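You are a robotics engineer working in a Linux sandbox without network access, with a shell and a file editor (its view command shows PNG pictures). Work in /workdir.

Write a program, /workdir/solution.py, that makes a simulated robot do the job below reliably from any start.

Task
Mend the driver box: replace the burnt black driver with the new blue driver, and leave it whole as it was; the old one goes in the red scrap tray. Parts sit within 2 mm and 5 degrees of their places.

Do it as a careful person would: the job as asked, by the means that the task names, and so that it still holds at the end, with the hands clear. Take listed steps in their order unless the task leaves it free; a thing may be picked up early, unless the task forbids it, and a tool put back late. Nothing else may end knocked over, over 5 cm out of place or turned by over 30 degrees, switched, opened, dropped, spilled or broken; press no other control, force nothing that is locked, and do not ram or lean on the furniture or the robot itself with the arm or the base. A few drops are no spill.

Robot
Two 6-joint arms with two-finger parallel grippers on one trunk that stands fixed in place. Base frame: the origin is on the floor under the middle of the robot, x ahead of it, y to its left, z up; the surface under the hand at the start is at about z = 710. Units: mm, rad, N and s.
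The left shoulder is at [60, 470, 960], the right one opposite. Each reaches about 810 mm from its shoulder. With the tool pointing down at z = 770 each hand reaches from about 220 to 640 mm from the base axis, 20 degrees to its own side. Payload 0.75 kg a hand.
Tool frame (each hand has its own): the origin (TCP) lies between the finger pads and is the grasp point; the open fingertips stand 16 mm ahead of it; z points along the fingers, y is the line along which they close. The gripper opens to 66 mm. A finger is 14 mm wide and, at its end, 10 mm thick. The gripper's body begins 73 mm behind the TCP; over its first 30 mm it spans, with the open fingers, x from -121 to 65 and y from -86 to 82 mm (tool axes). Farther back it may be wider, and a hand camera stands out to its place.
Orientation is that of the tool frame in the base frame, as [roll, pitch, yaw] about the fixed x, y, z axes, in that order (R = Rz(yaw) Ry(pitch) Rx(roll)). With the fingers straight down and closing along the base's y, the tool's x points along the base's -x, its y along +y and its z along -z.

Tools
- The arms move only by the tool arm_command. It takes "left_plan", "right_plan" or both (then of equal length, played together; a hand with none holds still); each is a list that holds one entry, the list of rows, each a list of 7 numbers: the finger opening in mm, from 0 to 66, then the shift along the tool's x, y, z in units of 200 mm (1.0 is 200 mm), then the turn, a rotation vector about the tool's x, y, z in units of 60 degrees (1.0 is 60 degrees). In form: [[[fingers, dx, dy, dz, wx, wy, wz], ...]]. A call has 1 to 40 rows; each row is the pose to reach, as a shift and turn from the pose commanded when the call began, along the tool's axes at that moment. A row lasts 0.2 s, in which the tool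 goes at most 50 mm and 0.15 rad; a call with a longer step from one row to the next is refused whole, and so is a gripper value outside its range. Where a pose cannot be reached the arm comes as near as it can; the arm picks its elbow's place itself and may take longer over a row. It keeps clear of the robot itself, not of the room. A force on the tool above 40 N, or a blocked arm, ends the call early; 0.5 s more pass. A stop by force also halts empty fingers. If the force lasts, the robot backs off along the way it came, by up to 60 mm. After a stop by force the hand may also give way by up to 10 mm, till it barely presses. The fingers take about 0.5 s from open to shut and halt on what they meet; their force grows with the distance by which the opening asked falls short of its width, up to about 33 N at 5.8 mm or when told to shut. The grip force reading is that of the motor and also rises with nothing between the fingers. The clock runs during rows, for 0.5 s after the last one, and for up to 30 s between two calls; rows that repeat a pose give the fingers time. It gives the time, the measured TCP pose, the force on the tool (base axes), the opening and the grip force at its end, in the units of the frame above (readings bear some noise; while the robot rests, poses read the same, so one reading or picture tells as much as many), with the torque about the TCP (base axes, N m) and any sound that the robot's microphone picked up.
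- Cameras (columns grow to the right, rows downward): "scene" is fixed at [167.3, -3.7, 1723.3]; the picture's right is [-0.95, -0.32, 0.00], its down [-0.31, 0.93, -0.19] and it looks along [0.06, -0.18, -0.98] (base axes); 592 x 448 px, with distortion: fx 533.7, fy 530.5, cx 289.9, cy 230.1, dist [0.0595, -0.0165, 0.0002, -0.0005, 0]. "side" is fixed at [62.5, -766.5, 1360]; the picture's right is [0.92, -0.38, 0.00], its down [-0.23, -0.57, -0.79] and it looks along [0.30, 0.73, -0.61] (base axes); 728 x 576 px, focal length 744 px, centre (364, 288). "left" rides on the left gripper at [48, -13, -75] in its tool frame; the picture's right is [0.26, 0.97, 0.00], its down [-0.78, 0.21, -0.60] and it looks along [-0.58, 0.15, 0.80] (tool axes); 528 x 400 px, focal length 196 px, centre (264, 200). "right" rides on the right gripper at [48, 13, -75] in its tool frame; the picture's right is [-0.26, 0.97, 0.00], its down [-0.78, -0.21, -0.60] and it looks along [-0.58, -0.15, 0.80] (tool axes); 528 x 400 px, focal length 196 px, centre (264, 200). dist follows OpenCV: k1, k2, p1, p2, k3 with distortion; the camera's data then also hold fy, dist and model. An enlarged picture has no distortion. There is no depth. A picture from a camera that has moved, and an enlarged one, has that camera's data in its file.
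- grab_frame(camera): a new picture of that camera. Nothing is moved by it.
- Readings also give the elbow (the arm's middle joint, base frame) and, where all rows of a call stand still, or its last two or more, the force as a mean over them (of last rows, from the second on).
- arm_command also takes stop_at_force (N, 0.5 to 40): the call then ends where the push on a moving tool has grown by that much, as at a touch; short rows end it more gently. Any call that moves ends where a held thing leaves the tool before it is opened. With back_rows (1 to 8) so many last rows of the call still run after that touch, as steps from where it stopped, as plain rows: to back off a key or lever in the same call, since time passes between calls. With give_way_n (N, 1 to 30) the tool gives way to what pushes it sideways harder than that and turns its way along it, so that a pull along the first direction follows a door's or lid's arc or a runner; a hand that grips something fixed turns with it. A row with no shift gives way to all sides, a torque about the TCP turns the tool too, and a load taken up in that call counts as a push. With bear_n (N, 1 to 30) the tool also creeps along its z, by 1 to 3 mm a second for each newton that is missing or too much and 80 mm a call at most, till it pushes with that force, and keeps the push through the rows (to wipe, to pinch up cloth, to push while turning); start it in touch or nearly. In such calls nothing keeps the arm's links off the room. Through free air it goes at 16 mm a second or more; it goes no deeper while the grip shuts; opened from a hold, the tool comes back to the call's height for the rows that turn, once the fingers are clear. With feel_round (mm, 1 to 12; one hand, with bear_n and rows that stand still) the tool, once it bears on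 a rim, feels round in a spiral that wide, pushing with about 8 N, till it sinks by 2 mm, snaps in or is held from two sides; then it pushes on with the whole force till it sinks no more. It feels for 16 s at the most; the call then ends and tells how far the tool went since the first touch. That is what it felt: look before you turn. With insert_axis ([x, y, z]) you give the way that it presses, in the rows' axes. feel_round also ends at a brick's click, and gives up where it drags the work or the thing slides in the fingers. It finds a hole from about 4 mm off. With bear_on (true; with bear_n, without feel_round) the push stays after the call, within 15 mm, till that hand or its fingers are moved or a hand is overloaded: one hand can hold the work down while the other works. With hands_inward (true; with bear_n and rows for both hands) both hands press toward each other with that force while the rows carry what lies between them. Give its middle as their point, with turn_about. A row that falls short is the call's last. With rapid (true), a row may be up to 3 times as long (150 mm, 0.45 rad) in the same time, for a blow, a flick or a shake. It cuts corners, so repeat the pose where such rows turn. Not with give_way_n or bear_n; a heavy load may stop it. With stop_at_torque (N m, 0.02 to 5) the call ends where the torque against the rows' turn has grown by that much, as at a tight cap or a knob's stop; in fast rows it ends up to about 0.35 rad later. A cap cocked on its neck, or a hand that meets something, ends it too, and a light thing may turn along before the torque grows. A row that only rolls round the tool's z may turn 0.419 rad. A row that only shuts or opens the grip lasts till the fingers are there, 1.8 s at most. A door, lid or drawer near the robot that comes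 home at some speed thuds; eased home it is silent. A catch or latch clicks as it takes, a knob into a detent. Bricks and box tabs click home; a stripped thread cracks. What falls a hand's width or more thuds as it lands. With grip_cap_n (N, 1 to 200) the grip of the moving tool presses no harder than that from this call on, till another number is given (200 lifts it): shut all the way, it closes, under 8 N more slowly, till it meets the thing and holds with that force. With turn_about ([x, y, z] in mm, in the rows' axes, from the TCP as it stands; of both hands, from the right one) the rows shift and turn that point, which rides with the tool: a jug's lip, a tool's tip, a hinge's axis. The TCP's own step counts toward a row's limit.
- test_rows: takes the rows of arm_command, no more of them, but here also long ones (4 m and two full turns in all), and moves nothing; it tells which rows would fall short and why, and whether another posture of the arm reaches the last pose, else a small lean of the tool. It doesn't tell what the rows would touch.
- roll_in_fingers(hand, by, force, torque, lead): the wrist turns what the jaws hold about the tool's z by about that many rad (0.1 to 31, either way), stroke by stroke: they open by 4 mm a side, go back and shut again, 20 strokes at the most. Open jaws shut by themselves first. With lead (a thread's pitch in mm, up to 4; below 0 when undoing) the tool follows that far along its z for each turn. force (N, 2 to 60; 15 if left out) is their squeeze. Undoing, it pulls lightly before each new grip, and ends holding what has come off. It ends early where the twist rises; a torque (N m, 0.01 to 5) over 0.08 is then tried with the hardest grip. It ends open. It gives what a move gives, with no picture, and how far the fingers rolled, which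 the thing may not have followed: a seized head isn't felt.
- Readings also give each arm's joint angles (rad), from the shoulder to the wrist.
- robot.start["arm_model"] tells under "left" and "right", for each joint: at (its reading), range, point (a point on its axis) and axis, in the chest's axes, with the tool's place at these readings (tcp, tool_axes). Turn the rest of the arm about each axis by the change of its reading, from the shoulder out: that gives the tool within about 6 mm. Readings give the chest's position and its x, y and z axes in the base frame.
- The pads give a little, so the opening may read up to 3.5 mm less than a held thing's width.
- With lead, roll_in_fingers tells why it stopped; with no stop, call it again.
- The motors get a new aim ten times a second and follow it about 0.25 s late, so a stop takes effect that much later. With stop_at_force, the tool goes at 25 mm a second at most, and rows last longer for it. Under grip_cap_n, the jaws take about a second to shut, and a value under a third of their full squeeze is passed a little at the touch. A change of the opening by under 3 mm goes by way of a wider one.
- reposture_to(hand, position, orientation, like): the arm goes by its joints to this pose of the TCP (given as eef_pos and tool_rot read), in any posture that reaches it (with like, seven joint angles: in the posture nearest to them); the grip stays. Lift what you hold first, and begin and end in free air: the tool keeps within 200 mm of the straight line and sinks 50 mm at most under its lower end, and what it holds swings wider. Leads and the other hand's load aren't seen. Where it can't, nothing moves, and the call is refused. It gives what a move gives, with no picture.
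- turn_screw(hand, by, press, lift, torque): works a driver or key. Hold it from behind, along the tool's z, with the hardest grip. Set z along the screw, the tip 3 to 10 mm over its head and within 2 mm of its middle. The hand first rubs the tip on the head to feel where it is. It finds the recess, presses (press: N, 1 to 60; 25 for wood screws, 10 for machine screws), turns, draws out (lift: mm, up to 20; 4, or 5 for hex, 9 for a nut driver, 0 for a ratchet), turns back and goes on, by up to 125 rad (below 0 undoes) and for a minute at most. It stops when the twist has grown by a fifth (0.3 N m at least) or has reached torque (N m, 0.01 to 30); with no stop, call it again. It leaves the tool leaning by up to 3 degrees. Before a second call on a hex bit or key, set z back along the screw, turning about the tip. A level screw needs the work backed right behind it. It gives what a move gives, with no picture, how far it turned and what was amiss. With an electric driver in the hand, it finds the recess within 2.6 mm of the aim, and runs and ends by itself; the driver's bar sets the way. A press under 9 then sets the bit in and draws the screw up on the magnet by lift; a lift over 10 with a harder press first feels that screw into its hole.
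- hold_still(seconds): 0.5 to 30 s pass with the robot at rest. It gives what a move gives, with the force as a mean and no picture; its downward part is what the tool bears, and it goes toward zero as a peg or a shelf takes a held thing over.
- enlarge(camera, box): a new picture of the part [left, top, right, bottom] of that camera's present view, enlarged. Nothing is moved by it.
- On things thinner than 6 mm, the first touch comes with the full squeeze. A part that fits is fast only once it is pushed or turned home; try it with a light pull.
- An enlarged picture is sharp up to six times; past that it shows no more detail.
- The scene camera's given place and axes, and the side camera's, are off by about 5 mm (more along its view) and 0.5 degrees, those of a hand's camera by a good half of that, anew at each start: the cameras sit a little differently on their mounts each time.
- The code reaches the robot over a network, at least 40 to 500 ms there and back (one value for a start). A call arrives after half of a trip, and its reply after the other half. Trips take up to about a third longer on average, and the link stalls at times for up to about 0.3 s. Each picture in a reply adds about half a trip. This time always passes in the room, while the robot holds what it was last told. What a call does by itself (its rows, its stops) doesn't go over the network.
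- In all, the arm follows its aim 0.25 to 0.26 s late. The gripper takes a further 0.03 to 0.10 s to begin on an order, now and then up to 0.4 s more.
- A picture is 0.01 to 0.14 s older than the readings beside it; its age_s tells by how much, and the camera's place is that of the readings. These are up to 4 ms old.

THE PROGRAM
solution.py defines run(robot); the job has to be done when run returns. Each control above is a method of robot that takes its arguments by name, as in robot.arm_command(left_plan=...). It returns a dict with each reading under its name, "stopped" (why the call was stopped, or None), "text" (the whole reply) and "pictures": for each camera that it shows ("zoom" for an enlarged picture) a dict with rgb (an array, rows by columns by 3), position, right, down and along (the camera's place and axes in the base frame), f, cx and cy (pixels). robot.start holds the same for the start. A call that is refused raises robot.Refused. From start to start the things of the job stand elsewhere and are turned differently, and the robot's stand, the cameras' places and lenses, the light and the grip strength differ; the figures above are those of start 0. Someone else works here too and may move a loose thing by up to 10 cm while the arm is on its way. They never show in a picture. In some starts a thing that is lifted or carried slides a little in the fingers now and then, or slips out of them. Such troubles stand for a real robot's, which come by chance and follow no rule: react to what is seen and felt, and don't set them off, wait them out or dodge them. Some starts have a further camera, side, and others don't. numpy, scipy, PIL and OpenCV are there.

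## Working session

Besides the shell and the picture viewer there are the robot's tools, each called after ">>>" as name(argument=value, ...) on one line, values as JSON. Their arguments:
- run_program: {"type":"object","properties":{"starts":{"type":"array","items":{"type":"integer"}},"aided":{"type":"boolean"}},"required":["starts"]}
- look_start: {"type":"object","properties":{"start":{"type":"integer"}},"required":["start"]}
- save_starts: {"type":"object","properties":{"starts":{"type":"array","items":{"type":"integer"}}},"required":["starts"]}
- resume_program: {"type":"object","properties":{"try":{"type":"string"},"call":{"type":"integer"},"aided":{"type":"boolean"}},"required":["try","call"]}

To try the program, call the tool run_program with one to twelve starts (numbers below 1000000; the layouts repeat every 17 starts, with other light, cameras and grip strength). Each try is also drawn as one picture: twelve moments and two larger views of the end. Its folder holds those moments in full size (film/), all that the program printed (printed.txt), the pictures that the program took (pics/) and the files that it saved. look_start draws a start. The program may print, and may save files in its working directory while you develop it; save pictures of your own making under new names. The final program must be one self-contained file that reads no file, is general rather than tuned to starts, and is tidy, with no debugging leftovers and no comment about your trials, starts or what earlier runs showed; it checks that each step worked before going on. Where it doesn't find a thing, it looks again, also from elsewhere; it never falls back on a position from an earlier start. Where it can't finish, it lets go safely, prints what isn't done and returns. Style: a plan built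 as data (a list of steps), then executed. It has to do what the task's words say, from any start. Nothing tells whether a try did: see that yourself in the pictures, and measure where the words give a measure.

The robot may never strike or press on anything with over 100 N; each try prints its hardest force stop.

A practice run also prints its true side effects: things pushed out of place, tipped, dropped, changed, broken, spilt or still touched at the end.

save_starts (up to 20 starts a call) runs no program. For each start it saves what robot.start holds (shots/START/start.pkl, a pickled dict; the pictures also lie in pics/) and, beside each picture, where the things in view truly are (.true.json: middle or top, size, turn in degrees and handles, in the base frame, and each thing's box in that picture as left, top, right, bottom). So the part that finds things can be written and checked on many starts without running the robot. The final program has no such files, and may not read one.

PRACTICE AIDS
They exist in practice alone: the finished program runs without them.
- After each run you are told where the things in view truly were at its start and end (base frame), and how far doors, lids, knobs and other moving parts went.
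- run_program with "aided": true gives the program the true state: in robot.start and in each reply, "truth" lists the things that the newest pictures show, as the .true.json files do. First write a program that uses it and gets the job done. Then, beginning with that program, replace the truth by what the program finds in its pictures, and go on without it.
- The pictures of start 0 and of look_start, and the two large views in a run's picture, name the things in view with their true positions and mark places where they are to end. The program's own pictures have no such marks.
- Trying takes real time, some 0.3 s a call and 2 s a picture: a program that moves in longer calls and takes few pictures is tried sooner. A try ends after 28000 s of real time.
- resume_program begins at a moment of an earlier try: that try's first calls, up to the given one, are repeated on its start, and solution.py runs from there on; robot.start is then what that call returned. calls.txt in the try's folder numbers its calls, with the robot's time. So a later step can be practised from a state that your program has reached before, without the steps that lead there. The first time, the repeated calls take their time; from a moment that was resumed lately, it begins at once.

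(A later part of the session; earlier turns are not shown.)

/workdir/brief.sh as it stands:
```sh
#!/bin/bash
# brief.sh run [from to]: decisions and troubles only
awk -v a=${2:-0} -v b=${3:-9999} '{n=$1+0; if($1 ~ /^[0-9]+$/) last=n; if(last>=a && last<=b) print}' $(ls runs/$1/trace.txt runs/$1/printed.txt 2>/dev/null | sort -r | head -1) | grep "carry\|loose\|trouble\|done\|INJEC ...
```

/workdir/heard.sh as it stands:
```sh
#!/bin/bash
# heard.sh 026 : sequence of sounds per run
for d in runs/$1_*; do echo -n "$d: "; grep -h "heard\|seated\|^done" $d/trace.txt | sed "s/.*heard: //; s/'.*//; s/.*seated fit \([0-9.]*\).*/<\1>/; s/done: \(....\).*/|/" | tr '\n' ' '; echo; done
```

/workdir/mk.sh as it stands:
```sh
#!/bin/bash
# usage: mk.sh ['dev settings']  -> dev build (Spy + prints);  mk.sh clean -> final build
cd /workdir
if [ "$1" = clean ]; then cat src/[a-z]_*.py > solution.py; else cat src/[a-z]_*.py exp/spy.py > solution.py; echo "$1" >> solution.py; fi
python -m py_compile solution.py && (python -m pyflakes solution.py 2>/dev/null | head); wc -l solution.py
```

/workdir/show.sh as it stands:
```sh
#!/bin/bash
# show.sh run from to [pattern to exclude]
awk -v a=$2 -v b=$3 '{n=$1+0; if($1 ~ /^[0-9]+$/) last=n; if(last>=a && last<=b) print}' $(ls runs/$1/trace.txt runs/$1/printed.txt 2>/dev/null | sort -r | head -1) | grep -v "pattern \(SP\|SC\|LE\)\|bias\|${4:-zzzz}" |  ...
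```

>>> run_program(starts=[200,201,202,203,204,205,206,207,208,209,210,211], aided=false)

```text
start 200: the program ran to its end; ended at 283 s after 130 calls; force stops 0; side effects: none; picture: runs/030_start200/film.png
truly, at the start (base frame, mm): blue driver middle [455.0, -53.0, 768.0], turned -90.0 degrees; blue driver middle [455.0, -91.0, 768.0], turned -90.0 degrees; blue driver middle [555.0, 23.0, 722.0], turned 77.0 degrees; blue driver middle [455.0, -167.0, 768.0], turned -90.0 degrees; white slotted hood middle [455.0, -110.0, 770.0], turned -90.0 degrees; burnt black driver middle [455.0, -129.0, 768.0], turned -90.0 degrees; red scrap tray top [405.0, -310.0, 714.0], turned -90.0 degrees; green spares tray middle [405.0, 80.0, 714.0], turned -90.0 degrees; stepper driver box middle [455.0, -110.0, 736.0], turned -90.0 degrees; red scrap tray middle [405.0, -310.0, 722.0], turned -90.0 degrees
truly, at the end (base frame, mm): blue driver middle [455.0, -53.0, 768.0], turned -90.0 degrees; blue driver middle [455.0, -91.0, 768.0], turned -90.0 degrees; blue driver middle [455.0, -129.0, 767.0], turned -90.0 degrees; blue driver middle [455.0, -167.0, 768.0], turned -90.0 degrees; white slotted hood middle [455.0, -110.0, 770.0], turned -90.0 degrees; burnt black driver middle [404.0, -309.0, 726.0], turned -90.0 degrees; red scrap tray top [405.0, -310.0, 714.0], turned -90.0 degrees; red scrap tray middle [405.0, -310.0, 722.0], turned -90.0 degrees; stepper driver box middle [455.0, -110.0, 736.0], turned -90.0 degrees; green spares tray middle [405.0, 80.0, 714.0], turned -90.0 degrees
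calls 130 pics 44 robot time 283.4 real 432 cpu 60

start 201: the program ran to its end; ended at 301 s after 133 calls; force stops 0; side effects: none; picture: runs/030_start201/film.png
truly, at the start (base frame, mm): blue driver middle [405.0, -3.0, 768.0], turned -90.0 degrees; blue driver middle [405.0, -41.0, 768.0], turned -90.0 degrees; blue driver middle [463.0, 144.0, 722.0], turned -170.0 degrees; blue driver middle [405.0, -117.0, 768.0], turned -90.0 degrees; white slotted hood middle [405.0, -60.0, 770.0], turned -90.0 degrees; burnt black driver middle [405.0, -79.0, 768.0], turned -90.0 degrees; red scrap tray top [355.0, -260.0, 714.0], turned -90.0 degrees; green spares tray middle [355.0, 130.0, 714.0], turned -90.0 degrees; red scrap tray middle [355.0, -260.0, 722.0], turned -90.0 degrees; stepper driver box middle [405.0, -60.0, 736.0], turned -90.0 degrees; leaflet middle [658.0, -169.0, 843.0], turned -91.0 degrees
truly, at the end (base frame, mm): blue driver middle [405.0, -3.0, 768.0], turned -90.0 degrees; blue driver middle [405.0, -41.0, 768.0], turned -90.0 degrees; blue driver middle [405.0, -79.0, 767.0], turned -90.0 degrees; blue driver middle [405.0, -117.0, 768.0], turned -90.0 degrees; white slotted hood middle [405.0, -60.0, 770.0], turned -90.0 degrees; burnt black driver middle [357.0, -257.0, 726.0], turned -90.0 degrees; red scrap tray top [355.0, -260.0, 714.0], turned -90.0 degrees; red scrap tray middle [355.0, -260.0, 722.0], turned -90.0 degrees; green spares tray middle [355.0, 130.0, 714.0], turned -90.0 degrees; stepper driver box middle [405.0, -60.0, 736.0], turned -90.0 degrees
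calls 133 pics 47 robot time 300.5 real 460 cpu 60

start 202: the program ran to its end; ended at 312 s after 131 calls; force stops 0; side effects: none; picture: runs/030_start202/film.png
truly, at the start (base frame, mm): blue driver middle [355.0, -3.0, 768.0], turned -90.0 degrees; blue driver middle [355.0, -41.0, 768.0], turned -90.0 degrees; blue driver middle [460.0, 126.0, 722.0], turned -84.0 degrees; blue driver middle [355.0, -117.0, 768.0], turned -90.0 degrees; white slotted hood middle [355.0, -60.0, 770.0], turned -90.0 degrees; burnt black driver middle [355.0, -79.0, 768.0], turned -90.0 degrees; red scrap tray top [305.0, -260.0, 714.0], turned -90.0 degrees; red scrap tray middle [305.0, -260.0, 722.0], turned -90.0 degrees; stepper driver box middle [355.0, -60.0, 736.0], turned -90.0 degrees; green spares tray middle [305.0, 130.0, 714.0], turned -90.0 degrees; leaflet middle [607.0, 49.0, 843.0], turned -92.0 degrees
truly, at the end (base frame, mm): blue driver middle [356.0, -2.0, 768.0], turned -90.0 degrees; blue driver middle [356.0, -40.0, 768.0], turned -90.0 degrees; blue driver middle [356.0, -78.0, 767.0], turned -90.0 degrees; blue driver middle [356.0, -116.0, 768.0], turned -90.0 degrees; white slotted hood middle [356.0, -59.0, 770.0], turned -90.0 degrees; burnt black driver middle [307.0, -260.0, 726.0], turned -90.0 degrees; red scrap tray top [305.0, -260.0, 714.0], turned -90.0 degrees; red scrap tray middle [305.0, -260.0, 722.0], turned -90.0 degrees; green spares tray middle [305.0, 130.0, 714.0], turned -90.0 degrees; stepper driver box middle [356.0, -59.0, 736.0], turned -90.0 degrees
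calls 131 pics 45 robot time 311.9 real 482 cpu 80

start 203: the program ran to its end; ended at 281 s after 128 calls; force stops 0; side effects: none; picture: runs/030_start203/film.png
truly, at the start (base frame, mm): blue driver middle [305.0, -3.0, 768.0], turned -90.0 degrees; blue driver middle [305.0, -41.0, 768.0], turned -90.0 degrees; blue driver middle [338.0, 117.0, 722.0], turned -21.0 degrees; blue driver middle [305.0, -117.0, 768.0], turned -90.0 degrees; white slotted hood middle [305.0, -60.0, 770.0], turned -90.0 degrees; burnt black driver middle [305.0, -79.0, 768.0], turned -90.0 degrees; red scrap tray top [255.0, -260.0, 714.0], turned -90.0 degrees; stepper driver box middle [305.0, -60.0, 736.0], turned -90.0 degrees; leaflet middle [595.0, 7.0, 843.0], turned -87.0 degrees; green spares tray middle [255.0, 130.0, 714.0], turned -90.0 degrees; red scrap tray middle [255.0, -260.0, 722.0], turned -90.0 degrees
truly, at the end (base frame, mm): blue driver middle [306.0, -1.0, 768.0], turned -90.0 degrees; blue driver middle [306.0, -39.0, 768.0], turned -90.0 degrees; blue driver middle [306.0, -77.0, 767.0], turned -90.0 degrees; blue driver middle [306.0, -115.0, 768.0], turned -90.0 degrees; white slotted hood middle [306.0, -58.0, 770.0], turned -90.0 degrees; burnt black driver middle [257.0, -251.0, 726.0], turned -91.0 degrees; red scrap tray top [255.0, -259.0, 714.0], turned -90.0 degrees; red scrap tray middle [255.0, -259.0, 722.0], turned -90.0 degrees; green spares tray middle [255.0, 130.0, 714.0], turned -90.0 degrees; stepper driver box middle [306.0, -58.0, 736.0], turned -90.0 degrees
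calls 128 pics 42 robot time 281.2 real 472 cpu 70

start 204: the program ran to its end; ended at 251 s after 121 calls; force stops 0; side effects: none; picture: runs/030_start204/film.png
truly, at the start (base frame, mm): blue driver middle [305.0, -3.0, 768.0], turned -90.0 degrees; blue driver middle [305.0, -41.0, 768.0], turned -90.0 degrees; blue driver middle [299.0, 138.0, 726.0], turned -18.0 degrees; blue driver middle [305.0, -117.0, 768.0], turned -90.0 degrees; white slotted hood middle [305.0, -60.0, 770.0], turned -90.0 degrees; burnt black driver middle [305.0, -79.0, 768.0], turned -90.0 degrees; red scrap tray top [255.0, -260.0, 714.0], turned -90.0 degrees; stepper driver box middle [305.0, -60.0, 736.0], turned -90.0 degrees; green spares tray middle [267.0, 122.0, 714.0], turned -114.0 degrees; leaflet middle [590.0, -185.0, 843.0], turned -75.0 degrees; red scrap tray middle [255.0, -260.0, 722.0], turned -90.0 degrees
truly, at the end (base frame, mm): blue driver middle [306.0, -2.0, 768.0], turned -90.0 degrees; blue driver middle [306.0, -40.0, 768.0], turned -90.0 degrees; blue driver middle [306.0, -78.0, 767.0], turned -90.0 degrees; blue driver middle [306.0, -116.0, 768.0], turned -90.0 degrees; white slotted hood middle [306.0, -59.0, 770.0], turned -90.0 degrees; burnt black driver middle [255.0, -256.0, 726.0], turned -89.0 degrees; red scrap tray top [255.0, -260.0, 714.0], turned -90.0 degrees; red scrap tray middle [255.0, -260.0, 722.0], turned -90.0 degrees; leaflet middle [590.0, -185.0, 843.0], turned -75.0 degrees; stepper driver box middle [306.0, -59.0, 736.0], turned -90.0 degrees; green spares tray middle [267.0, 122.0, 714.0], turned -114.0 degrees
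calls 121 pics 41 robot time 251.3 real 414 cpu 51

start 205: the program ran to its end; ended at 296 s after 130 calls; force stops 0; side effects: none; picture: runs/030_start205/film.png
truly, at the start (base frame, mm): blue driver middle [455.0, -3.0, 768.0], turned -90.0 degrees; blue driver middle [455.0, -41.0, 768.0], turned -90.0 degrees; blue driver middle [554.0, -67.0, 722.0], turned 93.0 degrees; blue driver middle [455.0, -117.0, 768.0], turned -90.0 degrees; white slotted hood middle [455.0, -60.0, 770.0], turned -90.0 degrees; burnt black driver middle [455.0, -79.0, 768.0], turned -90.0 degrees; red scrap tray top [405.0, -260.0, 714.0], turned -90.0 degrees; green spares tray middle [405.0, 130.0, 714.0], turned -90.0 degrees; red scrap tray middle [405.0, -260.0, 722.0], turned -90.0 degrees; stepper driver box middle [455.0, -60.0, 736.0], turned -90.0 degrees
truly, at the end (base frame, mm): blue driver middle [455.0, -3.0, 768.0], turned -90.0 degrees; blue driver middle [455.0, -41.0, 768.0], turned -90.0 degrees; blue driver middle [455.0, -79.0, 767.0], turned -90.0 degrees; blue driver middle [455.0, -117.0, 768.0], turned -90.0 degrees; white slotted hood middle [455.0, -60.0, 770.0], turned -90.0 degrees; burnt black driver middle [401.0, -253.0, 726.0], turned -90.0 degrees; red scrap tray top [406.0, -260.0, 714.0], turned -90.0 degrees; red scrap tray middle [406.0, -260.0, 722.0], turned -90.0 degrees; green spares tray middle [405.0, 130.0, 714.0], turned -90.0 degrees; stepper driver box middle [455.0, -60.0, 736.0], turned -90.0 degrees
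calls 130 pics 46 robot time 296.0 real 470 cpu 71

start 206: the program ran to its end; ended at 296 s after 127 calls; force stops 0; side effects: none; picture: runs/030_start206/film.png
truly, at the start (base frame, mm): blue driver middle [355.0, 47.0, 768.0], turned -90.0 degrees; blue driver middle [355.0, 9.0, 768.0], turned -90.0 degrees; blue driver middle [481.0, -77.0, 722.0], turned 46.0 degrees; blue driver middle [355.0, -67.0, 768.0], turned -90.0 degrees; white slotted hood middle [355.0, -10.0, 770.0], turned -90.0 degrees; burnt black driver middle [355.0, -29.0, 768.0], turned -90.0 degrees; red scrap tray top [305.0, -210.0, 714.0], turned -90.0 degrees; red scrap tray middle [305.0, -210.0, 722.0], turned -90.0 degrees; green spares tray middle [305.0, 180.0, 714.0], turned -90.0 degrees; stepper driver box middle [355.0, -10.0, 736.0], turned -90.0 degrees; leaflet middle [660.0, -89.0, 843.0], turned -92.0 degrees
truly, at the end (base frame, mm): blue driver middle [355.0, 47.0, 768.0], turned -90.0 degrees; blue driver middle [355.0, 9.0, 768.0], turned -90.0 degrees; blue driver middle [355.0, -29.0, 767.0], turned -90.0 degrees; blue driver middle [355.0, -67.0, 768.0], turned -90.0 degrees; white slotted hood middle [355.0, -10.0, 770.0], turned -90.0 degrees; burnt black driver middle [306.0, -210.0, 726.0], turned -89.0 degrees; red scrap tray top [305.0, -210.0, 714.0], turned -90.0 degrees; red scrap tray middle [305.0, -210.0, 722.0], turned -90.0 degrees; green spares tray middle [305.0, 180.0, 714.0], turned -90.0 degrees
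trouble: the new driver is not where it was
calls 127 pics 50 robot time 296.1 real 474 cpu 68

start 207: the program ran to its end; ended at 320 s after 119 calls; force stops 0; side effects: none; picture: runs/030_start207/film.png
truly, at the start (base frame, mm): blue driver middle [305.0, 97.0, 768.0], turned -90.0 degrees; blue driver middle [305.0, 59.0, 768.0], turned -90.0 degrees; blue driver middle [430.0, 165.0, 722.0], turned 66.0 degrees; blue driver middle [305.0, -17.0, 768.0], turned -90.0 degrees; white slotted hood middle [305.0, 40.0, 770.0], turned -90.0 degrees; burnt black driver middle [305.0, 21.0, 768.0], turned -90.0 degrees; red scrap tray top [255.0, -160.0, 714.0], turned -90.0 degrees; green spares tray middle [255.0, 230.0, 714.0], turned -90.0 degrees; stepper driver box middle [305.0, 40.0, 736.0], turned -90.0 degrees; red scrap tray middle [255.0, -160.0, 722.0], turned -90.0 degrees; leaflet middle [597.0, 35.0, 843.0], turned -83.0 degrees
truly, at the end (base frame, mm): blue driver middle [305.0, 97.0, 768.0], turned -90.0 degrees; blue driver middle [305.0, 59.0, 768.0], turned -90.0 degrees; blue driver middle [305.0, 21.0, 767.0], turned -90.0 degrees; blue driver middle [305.0, -17.0, 768.0], turned -90.0 degrees; white slotted hood middle [305.0, 40.0, 770.0], turned -90.0 degrees; burnt black driver middle [256.0, -159.0, 726.0], turned -85.0 degrees; red scrap tray top [255.0, -160.0, 714.0], turned -90.0 degrees; green spares tray middle [255.0, 230.0, 714.0], turned -90.0 degrees; red scrap tray middle [255.0, -160.0, 722.0], turned -90.0 degrees; stepper driver box middle [305.0, 40.0, 736.0], turned -90.0 degrees
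calls 119 pics 43 robot time 320.1 real 494 cpu 73

start 208: the program ran to its end; ended at 281 s after 112 calls; force stops 0; side effects: none; picture: runs/030_start208/film.png
truly, at the start (base frame, mm): blue driver middle [305.0, 47.0, 768.0], turned -90.0 degrees; blue driver middle [305.0, 9.0, 768.0], turned -90.0 degrees; blue driver middle [348.0, 173.0, 726.0], turned -99.0 degrees; blue driver middle [305.0, -67.0, 768.0], turned -90.0 degrees; white slotted hood middle [305.0, -10.0, 770.0], turned -90.0 degrees; burnt black driver middle [305.0, -29.0, 768.0], turned -90.0 degrees; red scrap tray top [255.0, -210.0, 714.0], turned -90.0 degrees; red scrap tray middle [255.0, -210.0, 722.0], turned -90.0 degrees; green spares tray middle [348.0, 173.0, 714.0], turned -99.0 degrees; stepper driver box middle [305.0, -10.0, 736.0], turned -90.0 degrees; leaflet middle [631.0, -90.0, 843.0], turned -108.0 degrees
truly, at the end (base frame, mm): blue driver middle [305.0, 47.0, 768.0], turned -90.0 degrees; blue driver middle [305.0, 9.0, 768.0], turned -90.0 degrees; blue driver middle [305.0, -29.0, 767.0], turned -90.0 degrees; blue driver middle [305.0, -67.0, 768.0], turned -90.0 degrees; white slotted hood middle [305.0, -10.0, 770.0], turned -90.0 degrees; burnt black driver middle [263.0, -214.0, 726.0], turned -91.0 degrees; red scrap tray top [255.0, -210.0, 714.0], turned -90.0 degrees; red scrap tray middle [255.0, -210.0, 722.0], turned -90.0 degrees; green spares tray middle [348.0, 173.0, 714.0], turned -99.0 degrees; stepper driver box middle [305.0, -10.0, 736.0], turned -90.0 degrees
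calls 112 pics 42 robot time 281.2 real 450 cpu 64

start 209: the program ran to its end; ended at 310 s after 132 calls; force stops 0; side effects: none; picture: runs/030_start209/film.png
truly, at the start (base frame, mm): blue driver middle [405.0, -3.0, 768.0], turned -90.0 degrees; blue driver middle [405.0, -41.0, 768.0], turned -90.0 degrees; blue driver middle [448.0, 95.0, 722.0], turned 3.0 degrees; blue driver middle [405.0, -117.0, 768.0], turned -90.0 degrees; white slotted hood middle [405.0, -60.0, 770.0], turned -90.0 degrees; burnt black driver middle [405.0, -79.0, 768.0], turned -90.0 degrees; red scrap tray top [355.0, -260.0, 714.0], turned -90.0 degrees; red scrap tray middle [355.0, -260.0, 722.0], turned -90.0 degrees; green spares tray middle [355.0, 130.0, 714.0], turned -90.0 degrees; stepper driver box middle [405.0, -60.0, 736.0], turned -90.0 degrees; leaflet middle [710.0, -147.0, 843.0], turned -86.0 degrees
truly, at the end (base frame, mm): blue driver middle [405.0, -3.0, 768.0], turned -90.0 degrees; blue driver middle [405.0, -41.0, 768.0], turned -90.0 degrees; blue driver middle [405.0, -79.0, 767.0], turned -90.0 degrees; blue driver middle [405.0, -117.0, 768.0], turned -90.0 degrees; white slotted hood middle [405.0, -60.0, 770.0], turned -90.0 degrees; burnt black driver middle [353.0, -257.0, 726.0], turned -90.0 degrees; red scrap tray top [355.0, -260.0, 714.0], turned -90.0 degrees; red scrap tray middle [355.0, -260.0, 722.0], turned -90.0 degrees; green spares tray middle [355.0, 130.0, 714.0], turned -90.0 degrees; stepper driver box middle [405.0, -60.0, 736.0], turned -90.0 degrees
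calls 132 pics 45 robot time 309.9 real 464 cpu 58

start 210: the program ran to its end; ended at 478 s after 172 calls; force stops 0; side effects: none; picture: runs/030_start210/film.png
truly, at the start (base frame, mm): blue driver middle [455.0, 97.0, 768.0], turned -90.0 degrees; blue driver middle [455.0, 59.0, 768.0], turned -90.0 degrees; blue driver middle [548.0, 243.0, 718.0], turned 2.0 degrees; blue driver middle [455.0, -17.0, 768.0], turned -90.0 degrees; white slotted hood middle [455.0, 40.0, 770.0], turned -90.0 degrees; burnt black driver middle [455.0, 21.0, 768.0], turned -90.0 degrees; red scrap tray top [405.0, -160.0, 714.0], turned -90.0 degrees; green spares tray middle [479.0, 246.0, 714.0], turned -70.0 degrees; stepper driver box middle [455.0, 40.0, 736.0], turned -90.0 degrees; red scrap tray middle [405.0, -160.0, 722.0], turned -90.0 degrees
truly, at the end (base frame, mm): blue driver middle [455.0, 97.0, 768.0], turned -90.0 degrees; blue driver middle [455.0, 59.0, 768.0], turned -90.0 degrees; blue driver middle [455.0, 21.0, 767.0], turned -90.0 degrees; blue driver middle [455.0, -17.0, 768.0], turned -90.0 degrees; white slotted hood middle [455.0, 40.0, 770.0], turned -90.0 degrees; burnt black driver middle [402.0, -162.0, 726.0], turned -121.0 degrees; red scrap tray top [405.0, -160.0, 714.0], turned -90.0 degrees; green spares tray middle [479.0, 246.0, 714.0], turned -70.0 degrees; red scrap tray middle [405.0, -160.0, 722.0], turned -90.0 degrees; stepper driver box middle [455.0, 40.0, 736.0], turned -90.0 degrees
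trouble: the right fingers meet something on their way down
calls 172 pics 59 robot time 477.5 real 677 cpu 127

start 211: the program ran to its end; ended at 286 s after 128 calls; force stops 0; side effects: none; picture: runs/030_start211/film.png
truly, at the start (base frame, mm): blue driver middle [405.0, -3.0, 768.0], turned -90.0 degrees; blue driver middle [405.0, -41.0, 768.0], turned -90.0 degrees; blue driver middle [491.0, -83.0, 722.0], turned 146.0 degrees; blue driver middle [405.0, -117.0, 768.0], turned -90.0 degrees; white slotted hood middle [405.0, -60.0, 770.0], turned -90.0 degrees; burnt black driver middle [405.0, -79.0, 768.0], turned -90.0 degrees; red scrap tray top [355.0, -260.0, 714.0], turned -90.0 degrees; green spares tray middle [355.0, 130.0, 714.0], turned -90.0 degrees; stepper driver box middle [405.0, -60.0, 736.0], turned -90.0 degrees; red scrap tray middle [355.0, -260.0, 722.0], turned -90.0 degrees; leaflet middle [631.0, -68.0, 843.0], turned -89.0 degrees
truly, at the end (base frame, mm): blue driver middle [405.0, -3.0, 768.0], turned -90.0 degrees; blue driver middle [405.0, -41.0, 768.0], turned -90.0 degrees; blue driver middle [405.0, -79.0, 767.0], turned -90.0 degrees; blue driver middle [405.0, -117.0, 768.0], turned -90.0 degrees; white slotted hood middle [405.0, -60.0, 770.0], turned -90.0 degrees; burnt black driver middle [353.0, -259.0, 726.0], turned -90.0 degrees; red scrap tray top [355.0, -260.0, 714.0], turned -90.0 degrees; red scrap tray middle [355.0, -260.0, 722.0], turned -90.0 degrees; green spares tray middle [355.0, 130.0, 714.0], turned -90.0 degrees; stepper driver box middle [405.0, -60.0, 736.0], turned -90.0 degrees
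calls 128 pics 44 robot time 285.8 real 471 cpu 71
```

```bash
cd /workdir; ./heard.sh 030; ./brief.sh 030_start210; for r in 202 203 204; do echo == $r; grep "push\|offset" runs/030_start$r/trace.txt | cut -c1-110; done
```

```text
runs/030_start200: | pop | | pop | snap <0.85> | snap | | 
runs/030_start201: | pop | | pop | snap <0.83> | snap | | 
runs/030_start202: | pop | | pop | snap <0.80> | snap | | 
runs/030_start203: | pop | | pop | snap <0.92> | snap | | 
runs/030_start204: | pop | | pop | snap <0.90> | snap | | 
runs/030_start205: | pop | | pop | snap <0.89> | snap | | 
runs/030_start206: | pop | | pop | snap <0.91> | snap | | 
runs/030_start207: | pop | | pop | snap <0.91> | snap | | 
runs/030_start208: | pop | | pop | snap <0.87> | snap | | 
runs/030_start209: | pop | | pop | snap <0.87> | snap | | 
runs/030_start210: | pop | | pop | snap <0.77> | snap | | 
runs/030_start211: | pop | | pop | snap <0.81> | snap | | 
20  61.6 loose new driver scene True (535 244 721 y-88 t100) []
done: find the box, the trays and the new driver
20  61.6 carry hood left grasp (0 -3 34 y90 t165) firm True to (351 184 710 y150 t0) True
[29] ['heard: pop'] None
33  92.1 carry hood left grasp (-0 -2 32 y90 t165) firm True to (351 184 710 y150 t0) True
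41 109.1 loose hood left True (352 180 710 y150 t0) []
done: take the hood off and set it down
done: find the burnt driver
43 114.4 carry burnt driver right grasp (-5 0 30 y-0 t145) firm True to (405 -155 714 y-30 t0) True
[54] ['heard: pop'] None
55 146.4 carry burnt driver right grasp (-5 0 30 y0 t145) firm True to (405 -155 714 y-30 t0) True
63 161.2 loose burnt driver right True (405 -156 714 y-30 t0) []
done: put the burnt driver in the scrap tray
63 161.2 carry new driver left grasp (-0 -11 7 y90 t80) firm False to (361 50 721 y120 t100) False
66 186.5 loose new driver left True (534 245 721 y-89 t100) []
68 189.4 loose new driver left True (534 244 721 y-89 t100) []
73 197.1 carry new driver left grasp (0 -10 8 y86 t80) firm False to (361 50 721 y120 t100) False
81 226.5 loose new driver left True (364 47 721 y120 t100) []
81 226.5 carry new driver right grasp (-0 -10 16 y-90 t120) firm False to (318 41 712 y30 t15) False
84 256.5 loose new driver right True (367 55 721 y122 t100) []
86 259.4 loose new driver right True (363 57 721 y122 t100) []
trouble: the right fingers meet something on their way down
95 279.7 loose new driver scene True (362 54 721 y121 t100) []
101 300.2 carry new driver left grasp (-0 -10 16 y-90 t120) firm False to (423 185 712 y120 t15) False
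104 326.1 loose new driver left True (363 47 721 y121 t100) []
106 328.7 loose new driver left True (366 48 721 y121 t100) []
111 336.4 carry new driver left grasp (-0 -11 16 y-92 t120) firm False to (423 185 712 y120 t15) False
119 359.8 loose new driver left True (426 183 710 y121 t0) []
119 359.8 carry new driver left grasp (-2 0 31 y-0 t165) firm True to (456 24 755 y0 t0) True
121 366.8 loose new driver left True (428 190 710 y121 t0) []
123 369.5 loose new driver left True (428 190 710 y121 t0) []
128 377.2 carry new driver left grasp (-2 0 29 y-0 t166) firm True to (456 24 755 y0 t0) True
[142] ['heard: snap'] None
done: plug the new driver in
146 409.8 carry hood left grasp (0 -3 34 y90 t165) firm True to (456 43 752 y-180 t0) True
148 419.2 loose hood left True (347 183 710 y150 t0) []
150 422.0 loose hood left True (347 184 710 y150 t0) []
155 429.9 carry hood left grasp (-0 -2 33 y90 t165) firm True to (456 43 752 y-180 t0) True
[167] ['heard: snap'] None
done: put the hood back
done: move the hands clear
calls 172 pics 59 robot time 477.5 real 677 cpu 127
== 202
   28  79.9 push 4 miss [0.5 0.4 2.4 | -0.1 0.2 0.0] w 47.6 Fz -5.7
   29  81.3 push 7 miss [0.4 0.4 2.9 | -0.2 0.2 -0.0] w 47.6 Fz -6.8
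   30  82.8 push 10 miss [0.4 0.4 3.9 | -0.1 0.3 0.0] w 47.6 Fz -9.7
   31  84.3 push 13 miss [1.1 0.9 5.3 | -0.1 0.1 -0.1] w 47.6 Fz -9.9
   32  86.0 push 17 miss [11.1 15.1 32.0 | 3.0 -2.7 -0.2] w 47.6 Fz -3.7
   52 128.9 push 4 miss [0.1 0.4 2.2 | -0.1 0.2 0.1] w 12.3 Fz -7.8
   53 130.3 push 7 miss [0.7 0.5 4.6 | -0.2 0.3 0.1] w 12.3 Fz -3.8
   54 131.9 push 10 miss [7.0 6.9 16.6 | 1.4 -1.3 -0.0] w 12.3 Fz -3.3
   93 224.4 offset [-2.8 -0.2 40.4 | 4.4 1.2 -0.1]
   95 227.3 offset [-0.9 -0.3 14.8 | -0.2 -0.4 0.1]
   97 230.0 offset [0.8 0.2 6.2 | -0.1 -0.2 0.1]
   98 234.1 push -8 miss [-0.0 -0.1 -0.6 | -0.3 -0.1 0.1] w 12.1 Fz 16.0
   99 236.4 push -0.5 miss [-0.1 0.1 -0.1 | 0.0 0.0 0.0] w 12.1 Fz 6.7
  118 280.9 offset [0.0 -1.8 45.2 | 0.0 -0.4 0.5]
  120 284.0 offset [1.0 2.0 17.9 | 0.5 -0.1 -0.1]
  122 289.1 offset [2.8 1.7 9.3 | 0.2 -0.6 0.0]
  125 293.3 offset [-0.8 0.4 7.5 | 0.1 -0.2 0.0]
  126 297.4 push -8 miss [1.1 -0.2 0.5 | 0.1 -0.2 -0.1] w 47.7 Fz 16.9
  127 299.9 push -0.5 miss [-0.1 0.2 -0.1 | -0.1 0.1 -0.0] w 47.7 Fz 4.2
== 203
   34  91.2 push 4 miss [-0.3 0.8 1.7 | 0.1 -0.0 0.1] w 47.5 Fz -6.1
   35  92.7 push 7 miss [0.0 0.8 2.7 | 0.0 0.1 0.1] w 47.5 Fz -8.1
   36  94.2 push 10 miss [0.1 0.9 3.3 | 0.0 -0.0 0.1] w 47.5 Fz -9.4
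   37  95.8 push 13 miss [0.3 1.2 4.9 | -0.0 0.0 -0.1] w 47.5 Fz -8.5
   38  97.5 push 17 miss [9.2 17.1 29.8 | 3.7 -2.1 -0.3] w 47.5 Fz -2.9
   58 137.1 push 4 miss [-0.2 0.0 1.1 | -0.2 0.1 0.1] w 12.1 Fz -5.9
   59 138.6 push 7 miss [0.5 0.3 3.8 | -0.3 0.1 0.4] w 12.1 Fz -7.2
   60 140.1 push 10 miss [5.1 6.2 17.3 | 1.3 -1.0 -0.0] w 12.1 Fz -2.7
   85 186.7 offset [5.4 -8.0 38.7 | 0.2 -3.3 -1.9]
   87 191.7 offset [-0.8 0.1 15.0 | -0.2 -0.5 0.1]
   89 194.2 offset [0.5 -0.1 4.7 | 0.1 0.2 -0.7]
   90 197.8 push -8 miss [0.3 0.0 -0.4 | -0.3 0.0 -0.1] w 11.8 Fz 16.8
   91 200.1 push -0.5 miss [-0.3 0.1 0.1 | -0.1 -0.1 0.2] w 11.8 Fz 6.1
  115 251.1 offset [2.0 -2.2 43.5 | -0.1 -0.3 -0.4]
  117 254.3 offset [-0.5 -0.6 17.6 | -0.2 -0.2 -0.4]
  119 257.5 offset [0.9 -1.3 8.1 | -0.5 -0.1 0.0]
  122 262.2 offset [-0.3 0.3 5.9 | 0.1 -0.4 -0.2]
  123 266.7 push -8 miss [0.0 -0.2 -0.0 | -0.1 -0.1 -0.0] w 47.5 Fz 14.1
  124 269.0 push -0.5 miss [-0.1 0.1 0.0 | 0.0 0.0 0.0] w 47.5 Fz 8.2
== 204
   29  74.2 push 4 miss [0.9 0.7 2.1 | -0.1 0.0 -0.0] w 47.2 Fz -3.6
   30  75.6 push 7 miss [0.9 0.7 2.6 | -0.2 0.0 -0.0] w 47.2 Fz -6.8
   31  77.0 push 10 miss [0.6 0.5 3.6 | -0.2 0.0 -0.0] w 47.2 Fz -8.9
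   32  78.5 push 13 miss [0.9 1.0 4.9 | -0.2 0.0 -0.0] w 47.2 Fz -9.6
   33  80.2 push 17 miss [9.4 13.6 27.0 | 2.9 -2.1 0.1] w 47.2 Fz -3.6
   55 127.6 push 4 miss [0.2 0.1 1.2 | -0.2 -0.1 -0.1] w 11.9 Fz -5.2
   56 129.1 push 7 miss [0.6 0.6 2.4 | -0.3 0.0 0.1] w 11.8 Fz -9.7
   57 130.7 push 10 miss [4.1 5.9 14.7 | 0.9 -0.8 -0.3] w 11.8 Fz -2.2
   79 170.3 offset [0.4 3.0 40.8 | 2.8 -2.2 -0.0]
   81 173.2 offset [-0.4 -2.6 14.1 | -0.6 0.6 -0.5]
   83 175.5 offset [0.2 0.0 6.1 | -0.2 0.0 0.2]
   84 179.3 push -8 miss [0.0 -0.3 -0.5 | -0.1 -0.2 0.4] w 11.6 Fz 13.7
   85 181.6 push -0.5 miss [-0.1 0.1 -0.0 | 0.1 -0.1 -0.1] w 11.6 Fz 5.2
  105 219.6 offset [0.1 0.2 35.6 | 0.8 0.6 -0.4]
  107 222.3 offset [-0.6 -1.5 18.1 | 0.1 0.2 0.1]
  109 225.6 offset [1.0 1.9 10.1 | 0.3 -0.5 -0.0]
  112 229.5 offset [-1.7 -1.4 8.5 | -0.0 0.1 -0.1]
  115 233.6 offset [0.5 -0.9 9.1 | -0.0 -0.4 -0.1]
  116 237.4 push -8 miss [-0.6 1.0 -0.4 | 0.1 -0.4 0.1] w 47.7 Fz 15.6
  117 239.7 push -0.5 miss [-0.2 0.1 0.0 | -0.1 0.0 -0.0] w 47.7 Fz 6.5
```

View /workdir/runs/030_start210/film.png

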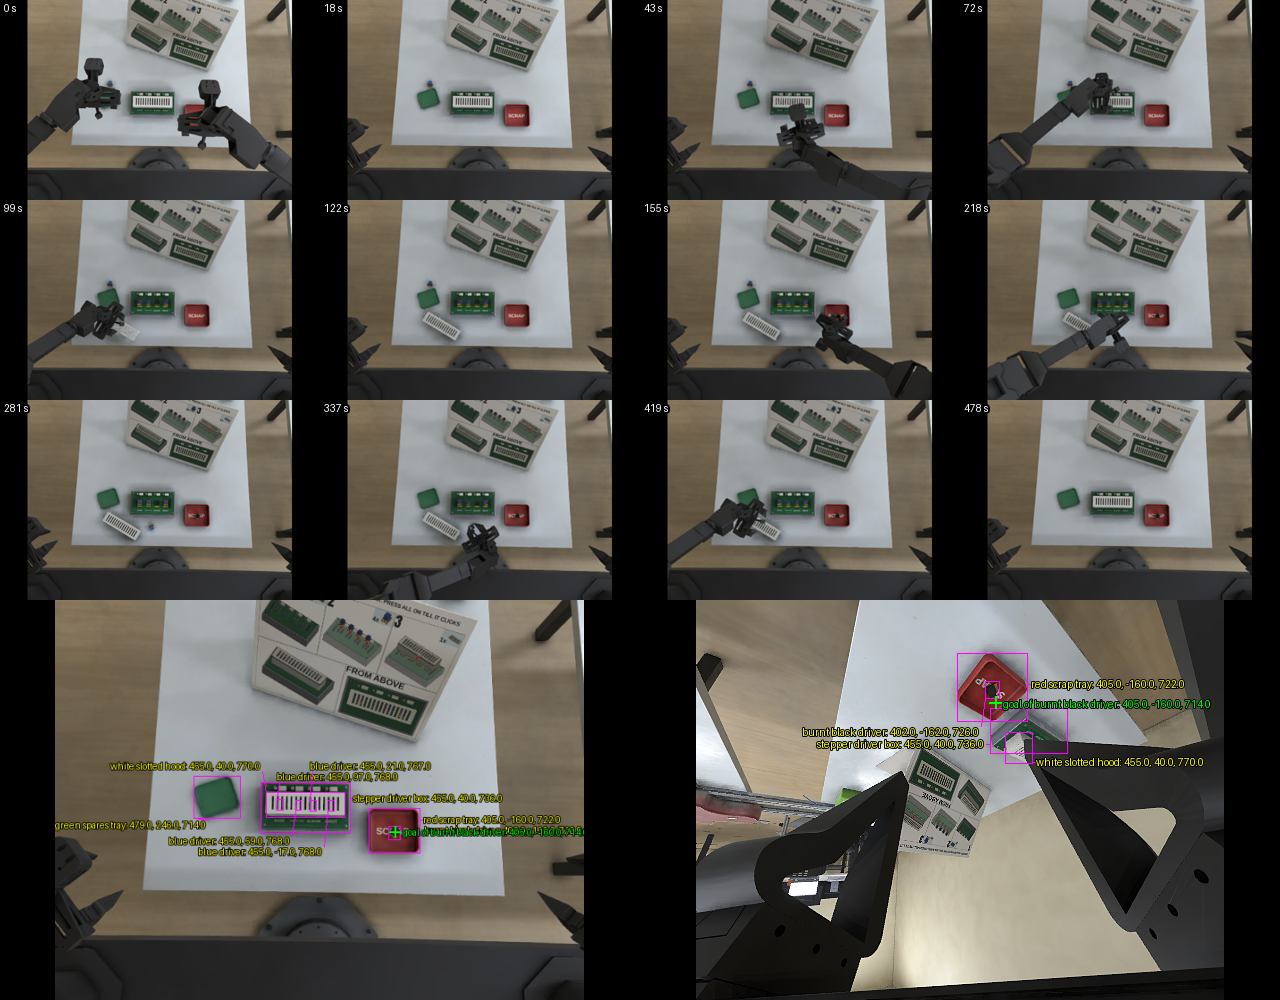

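```bash
cd /workdir; ./show.sh 030_start210 82 91 | cut -c1-200; ./show.sh 030_start210 102 111 "driver fits" | cut -c1-160; ./show.sh 030_start210 129 143 "driver fits" | grep "offset\|push" | cut -c1-160; grep -h "meet something" runs/02[4-9]*/printed.txt runs/03*/printed.txt | sort | uniq -c; ./brief.sh 028_start142 | sed -n 11,30p
```

```text
   82 248.6 move l 25 (300 340 1020 y130 t155) miss [-3.1 -2.1 5.8 | -1.6 -1.2 0.3] w 35.8 Fz 1.2
   83 256.5 move r 25 (349 38 787 y30 t140) miss [-1.2 -1.7 -1.5 | -0.7 -0.2 0.4] w 35.4 Fz 2.2
   84 256.5 driver fits ['0.68+1.00 n93 (363 59 715 y122 t99)..]
   84 256.5 loose new driver right True (367 55 721 y122 t100) []
   85 259.4 move r 1 (352 46 751 y32 t140) miss [-0.2 -0.9 -1.1 | 0.1 0.2 -0.0] w 35.4 Fz 3.5
   86 259.4 driver fits ['0.74+0.92 n96 (364 56 721 y122 t101)..]
   86 259.4 loose new driver right True (363 57 721 y122 t100) []
   87 262.6 move r 1 (348 48 727 y32 t140) miss [2.6 -0.0 3.4 | -0.0 -0.2 -0.1] w 36.1 Fz 6.3
   88 263.9 move r 1 (348 48 741 y32 t140) miss [-1.4 0.9 -4.0 | 0.1 0.0 -0.0] w 35.8 Fz -4.7
   89 265.5 move r 1 (347 48 725 y32 t140) miss [0.8 3.3 6.0 | 0.6 0.0 -0.1] w 36.4 Fz 14.1
   90 267.3 move r 1 (348 48 767 y32 t140) miss [0.5 0.6 0.8 | 0.4 0.2 -0.3] w 35.8 Fz -4.2
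trouble: the right fingers meet something on their way down
   91 268.5 move r 1 (349 49 768 y31 t140) miss [0.4 0.1 0.7 | 0.3 0.0 -0.2] w 35.8 Fz -1.4
  102 319.1 move r 23 (300 -340 1020 y-130 t155) miss [-3.0 1.3 9.4 | 1.2 -1.3 -0.1] w 65.8 Fz 1.6
  103 326.1 move l 27 (347 45 787 y31 t140) miss [3.9 2.5 0.6 | 0.1 0.1 0.5] w 35.6 Fz 1.9
  104 326.1 loose new driver left True (363 47 721 y121 t100) []
  105 328.7 move l 1 (349 38 751 y31 t140) miss [0.1 -0.1 -1.2 | -0.1 0.2 -0.1] w 35.6 Fz 2.2
  106 328.7 loose new driver left True (366 48 721 y121 t100) []
  107 331.7 move l 1 (351 39 727 y31 t140) miss [-0.5 -0.5 0.8 | -0.2 -0.3 0.0] w 35.6 Fz 3.1
  108 332.9 move l 1 (351 38 728 y31 t140) miss [0.4 -1.0 1.2 | 0.0 -0.0 0.0] w 35.6 Fz -0.7
  110 336.4 move l 1 (351 39 767 y31 t140) miss [0.1 -1.8 0.8 | -0.0 -0.0 -0.1] w 22.7 Fz -3.4
  111 336.4 hold True [0.2 1.3 -0.4 | 0.2 -0.7 0.8]
  111 336.4 carry new driver left grasp (-0 -11 16 y-92 t120) firm False to (423 185 712 y120 t15) False
  131 383.5 offset [0.1 7.9 39.4 | 0.1 -1.9 0.2]
  133 387.8 offset [2.2 -1.7 17.1 | -0.2 1.2 -0.0]
  135 390.5 offset [3.4 -3.1 10.0 | -0.6 -0.2 -0.2]
  138 394.3 offset [-1.0 0.1 6.5 | -0.2 -3.1 0.0]
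  141 398.1 offset [-0.7 0.1 5.9 | -0.2 -0.2 0.2]
  142 402.4 push -8 miss [0.1 1.5 0.3 | 0.6 0.1 0.2] w 11.8 Fz 17.3
  143 405.4 push -0.5 miss [-0.1 -0.3 -0.0 | 0.2 0.2 0.0] w 11.8 Fz 13.2
      1 trouble: the right fingers meet something on their way down
58 156.1 carry burnt driver right grasp (-4 -0 31 y0 t150) firm True to (395 -160 714 y-30 t0) True
66 170.4 loose burnt driver right True (395 -158 714 y-30 t0) [([398.0, -157.0, 726.0], -30.0, 0)]
done: put the burnt driver in the scrap tray
66 170.4 carry new driver left grasp (-0 -11 7 y90 t80) firm False to (519 165 721 y0 t100) False
69 198.5 loose new driver left True (528 239 721 y-90 t100) [([548.0, 243.0, 718.0], 92.0, 100)]
71 201.0 loose new driver left True (527 238 721 y-90 t100) [([548.0, 243.0, 718.0], 92.0, 100)]
76 208.3 carry new driver left grasp (0 -12 7 y90 t80) firm False to (519 165 721 y0 t100) False
84 237.2 loose new driver left True (520 163 721 y-0 t100) [([527.0, 178.0, 718.0], 181.0, 100)]
84 237.2 carry new driver left grasp (-0 -10 16 y-90 t120) firm False to (416 179 712 y120 t15) False
86 255.5 loose new driver left True (520 159 721 y-1 t100) [([527.0, 178.0, 718.0], 181.0, 100)]
88 258.0 loose new driver left True (519 160 721 y-1 t100) [([527.0, 178.0, 718.0], 181.0, 100)]
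95 268.1 carry new driver left grasp (-0 -10 13 y-91 t118) firm False to (416 179 712 y120 t15) False
104 301.5 loose new driver left True (418 174 710 y120 t0) [([424.0, 178.0, 722.0], 123.0, 0)]
104 301.5 carry new driver left grasp (-2 0 31 y-0 t165) firm True to (448 18 755 y-1 t0) True
106 308.5 loose new driver left True (417 175 710 y121 t0) [([424.0, 178.0, 722.0], 123.0, 0)]
108 311.2 loose new driver left True (417 176 710 y121 t0) [([424.0, 178.0, 722.0], 123.0, 0)]
113 318.6 carry new driver left grasp (-2 0 32 y0 t165) firm True to (448 18 755 y-1 t0) True
[123] ['heard: snap'] None
done: plug the new driver in
127 344.9 carry hood left grasp (0 -3 34 y90 t165) firm True to (449 37 752 y179 t0) True
```

```bash
cd /workdir; ./mk.sh "INJECT={'new driver':(.15,.95),'burnt driver':(.1,.8)}"
```

```text
2084 solution.py
```

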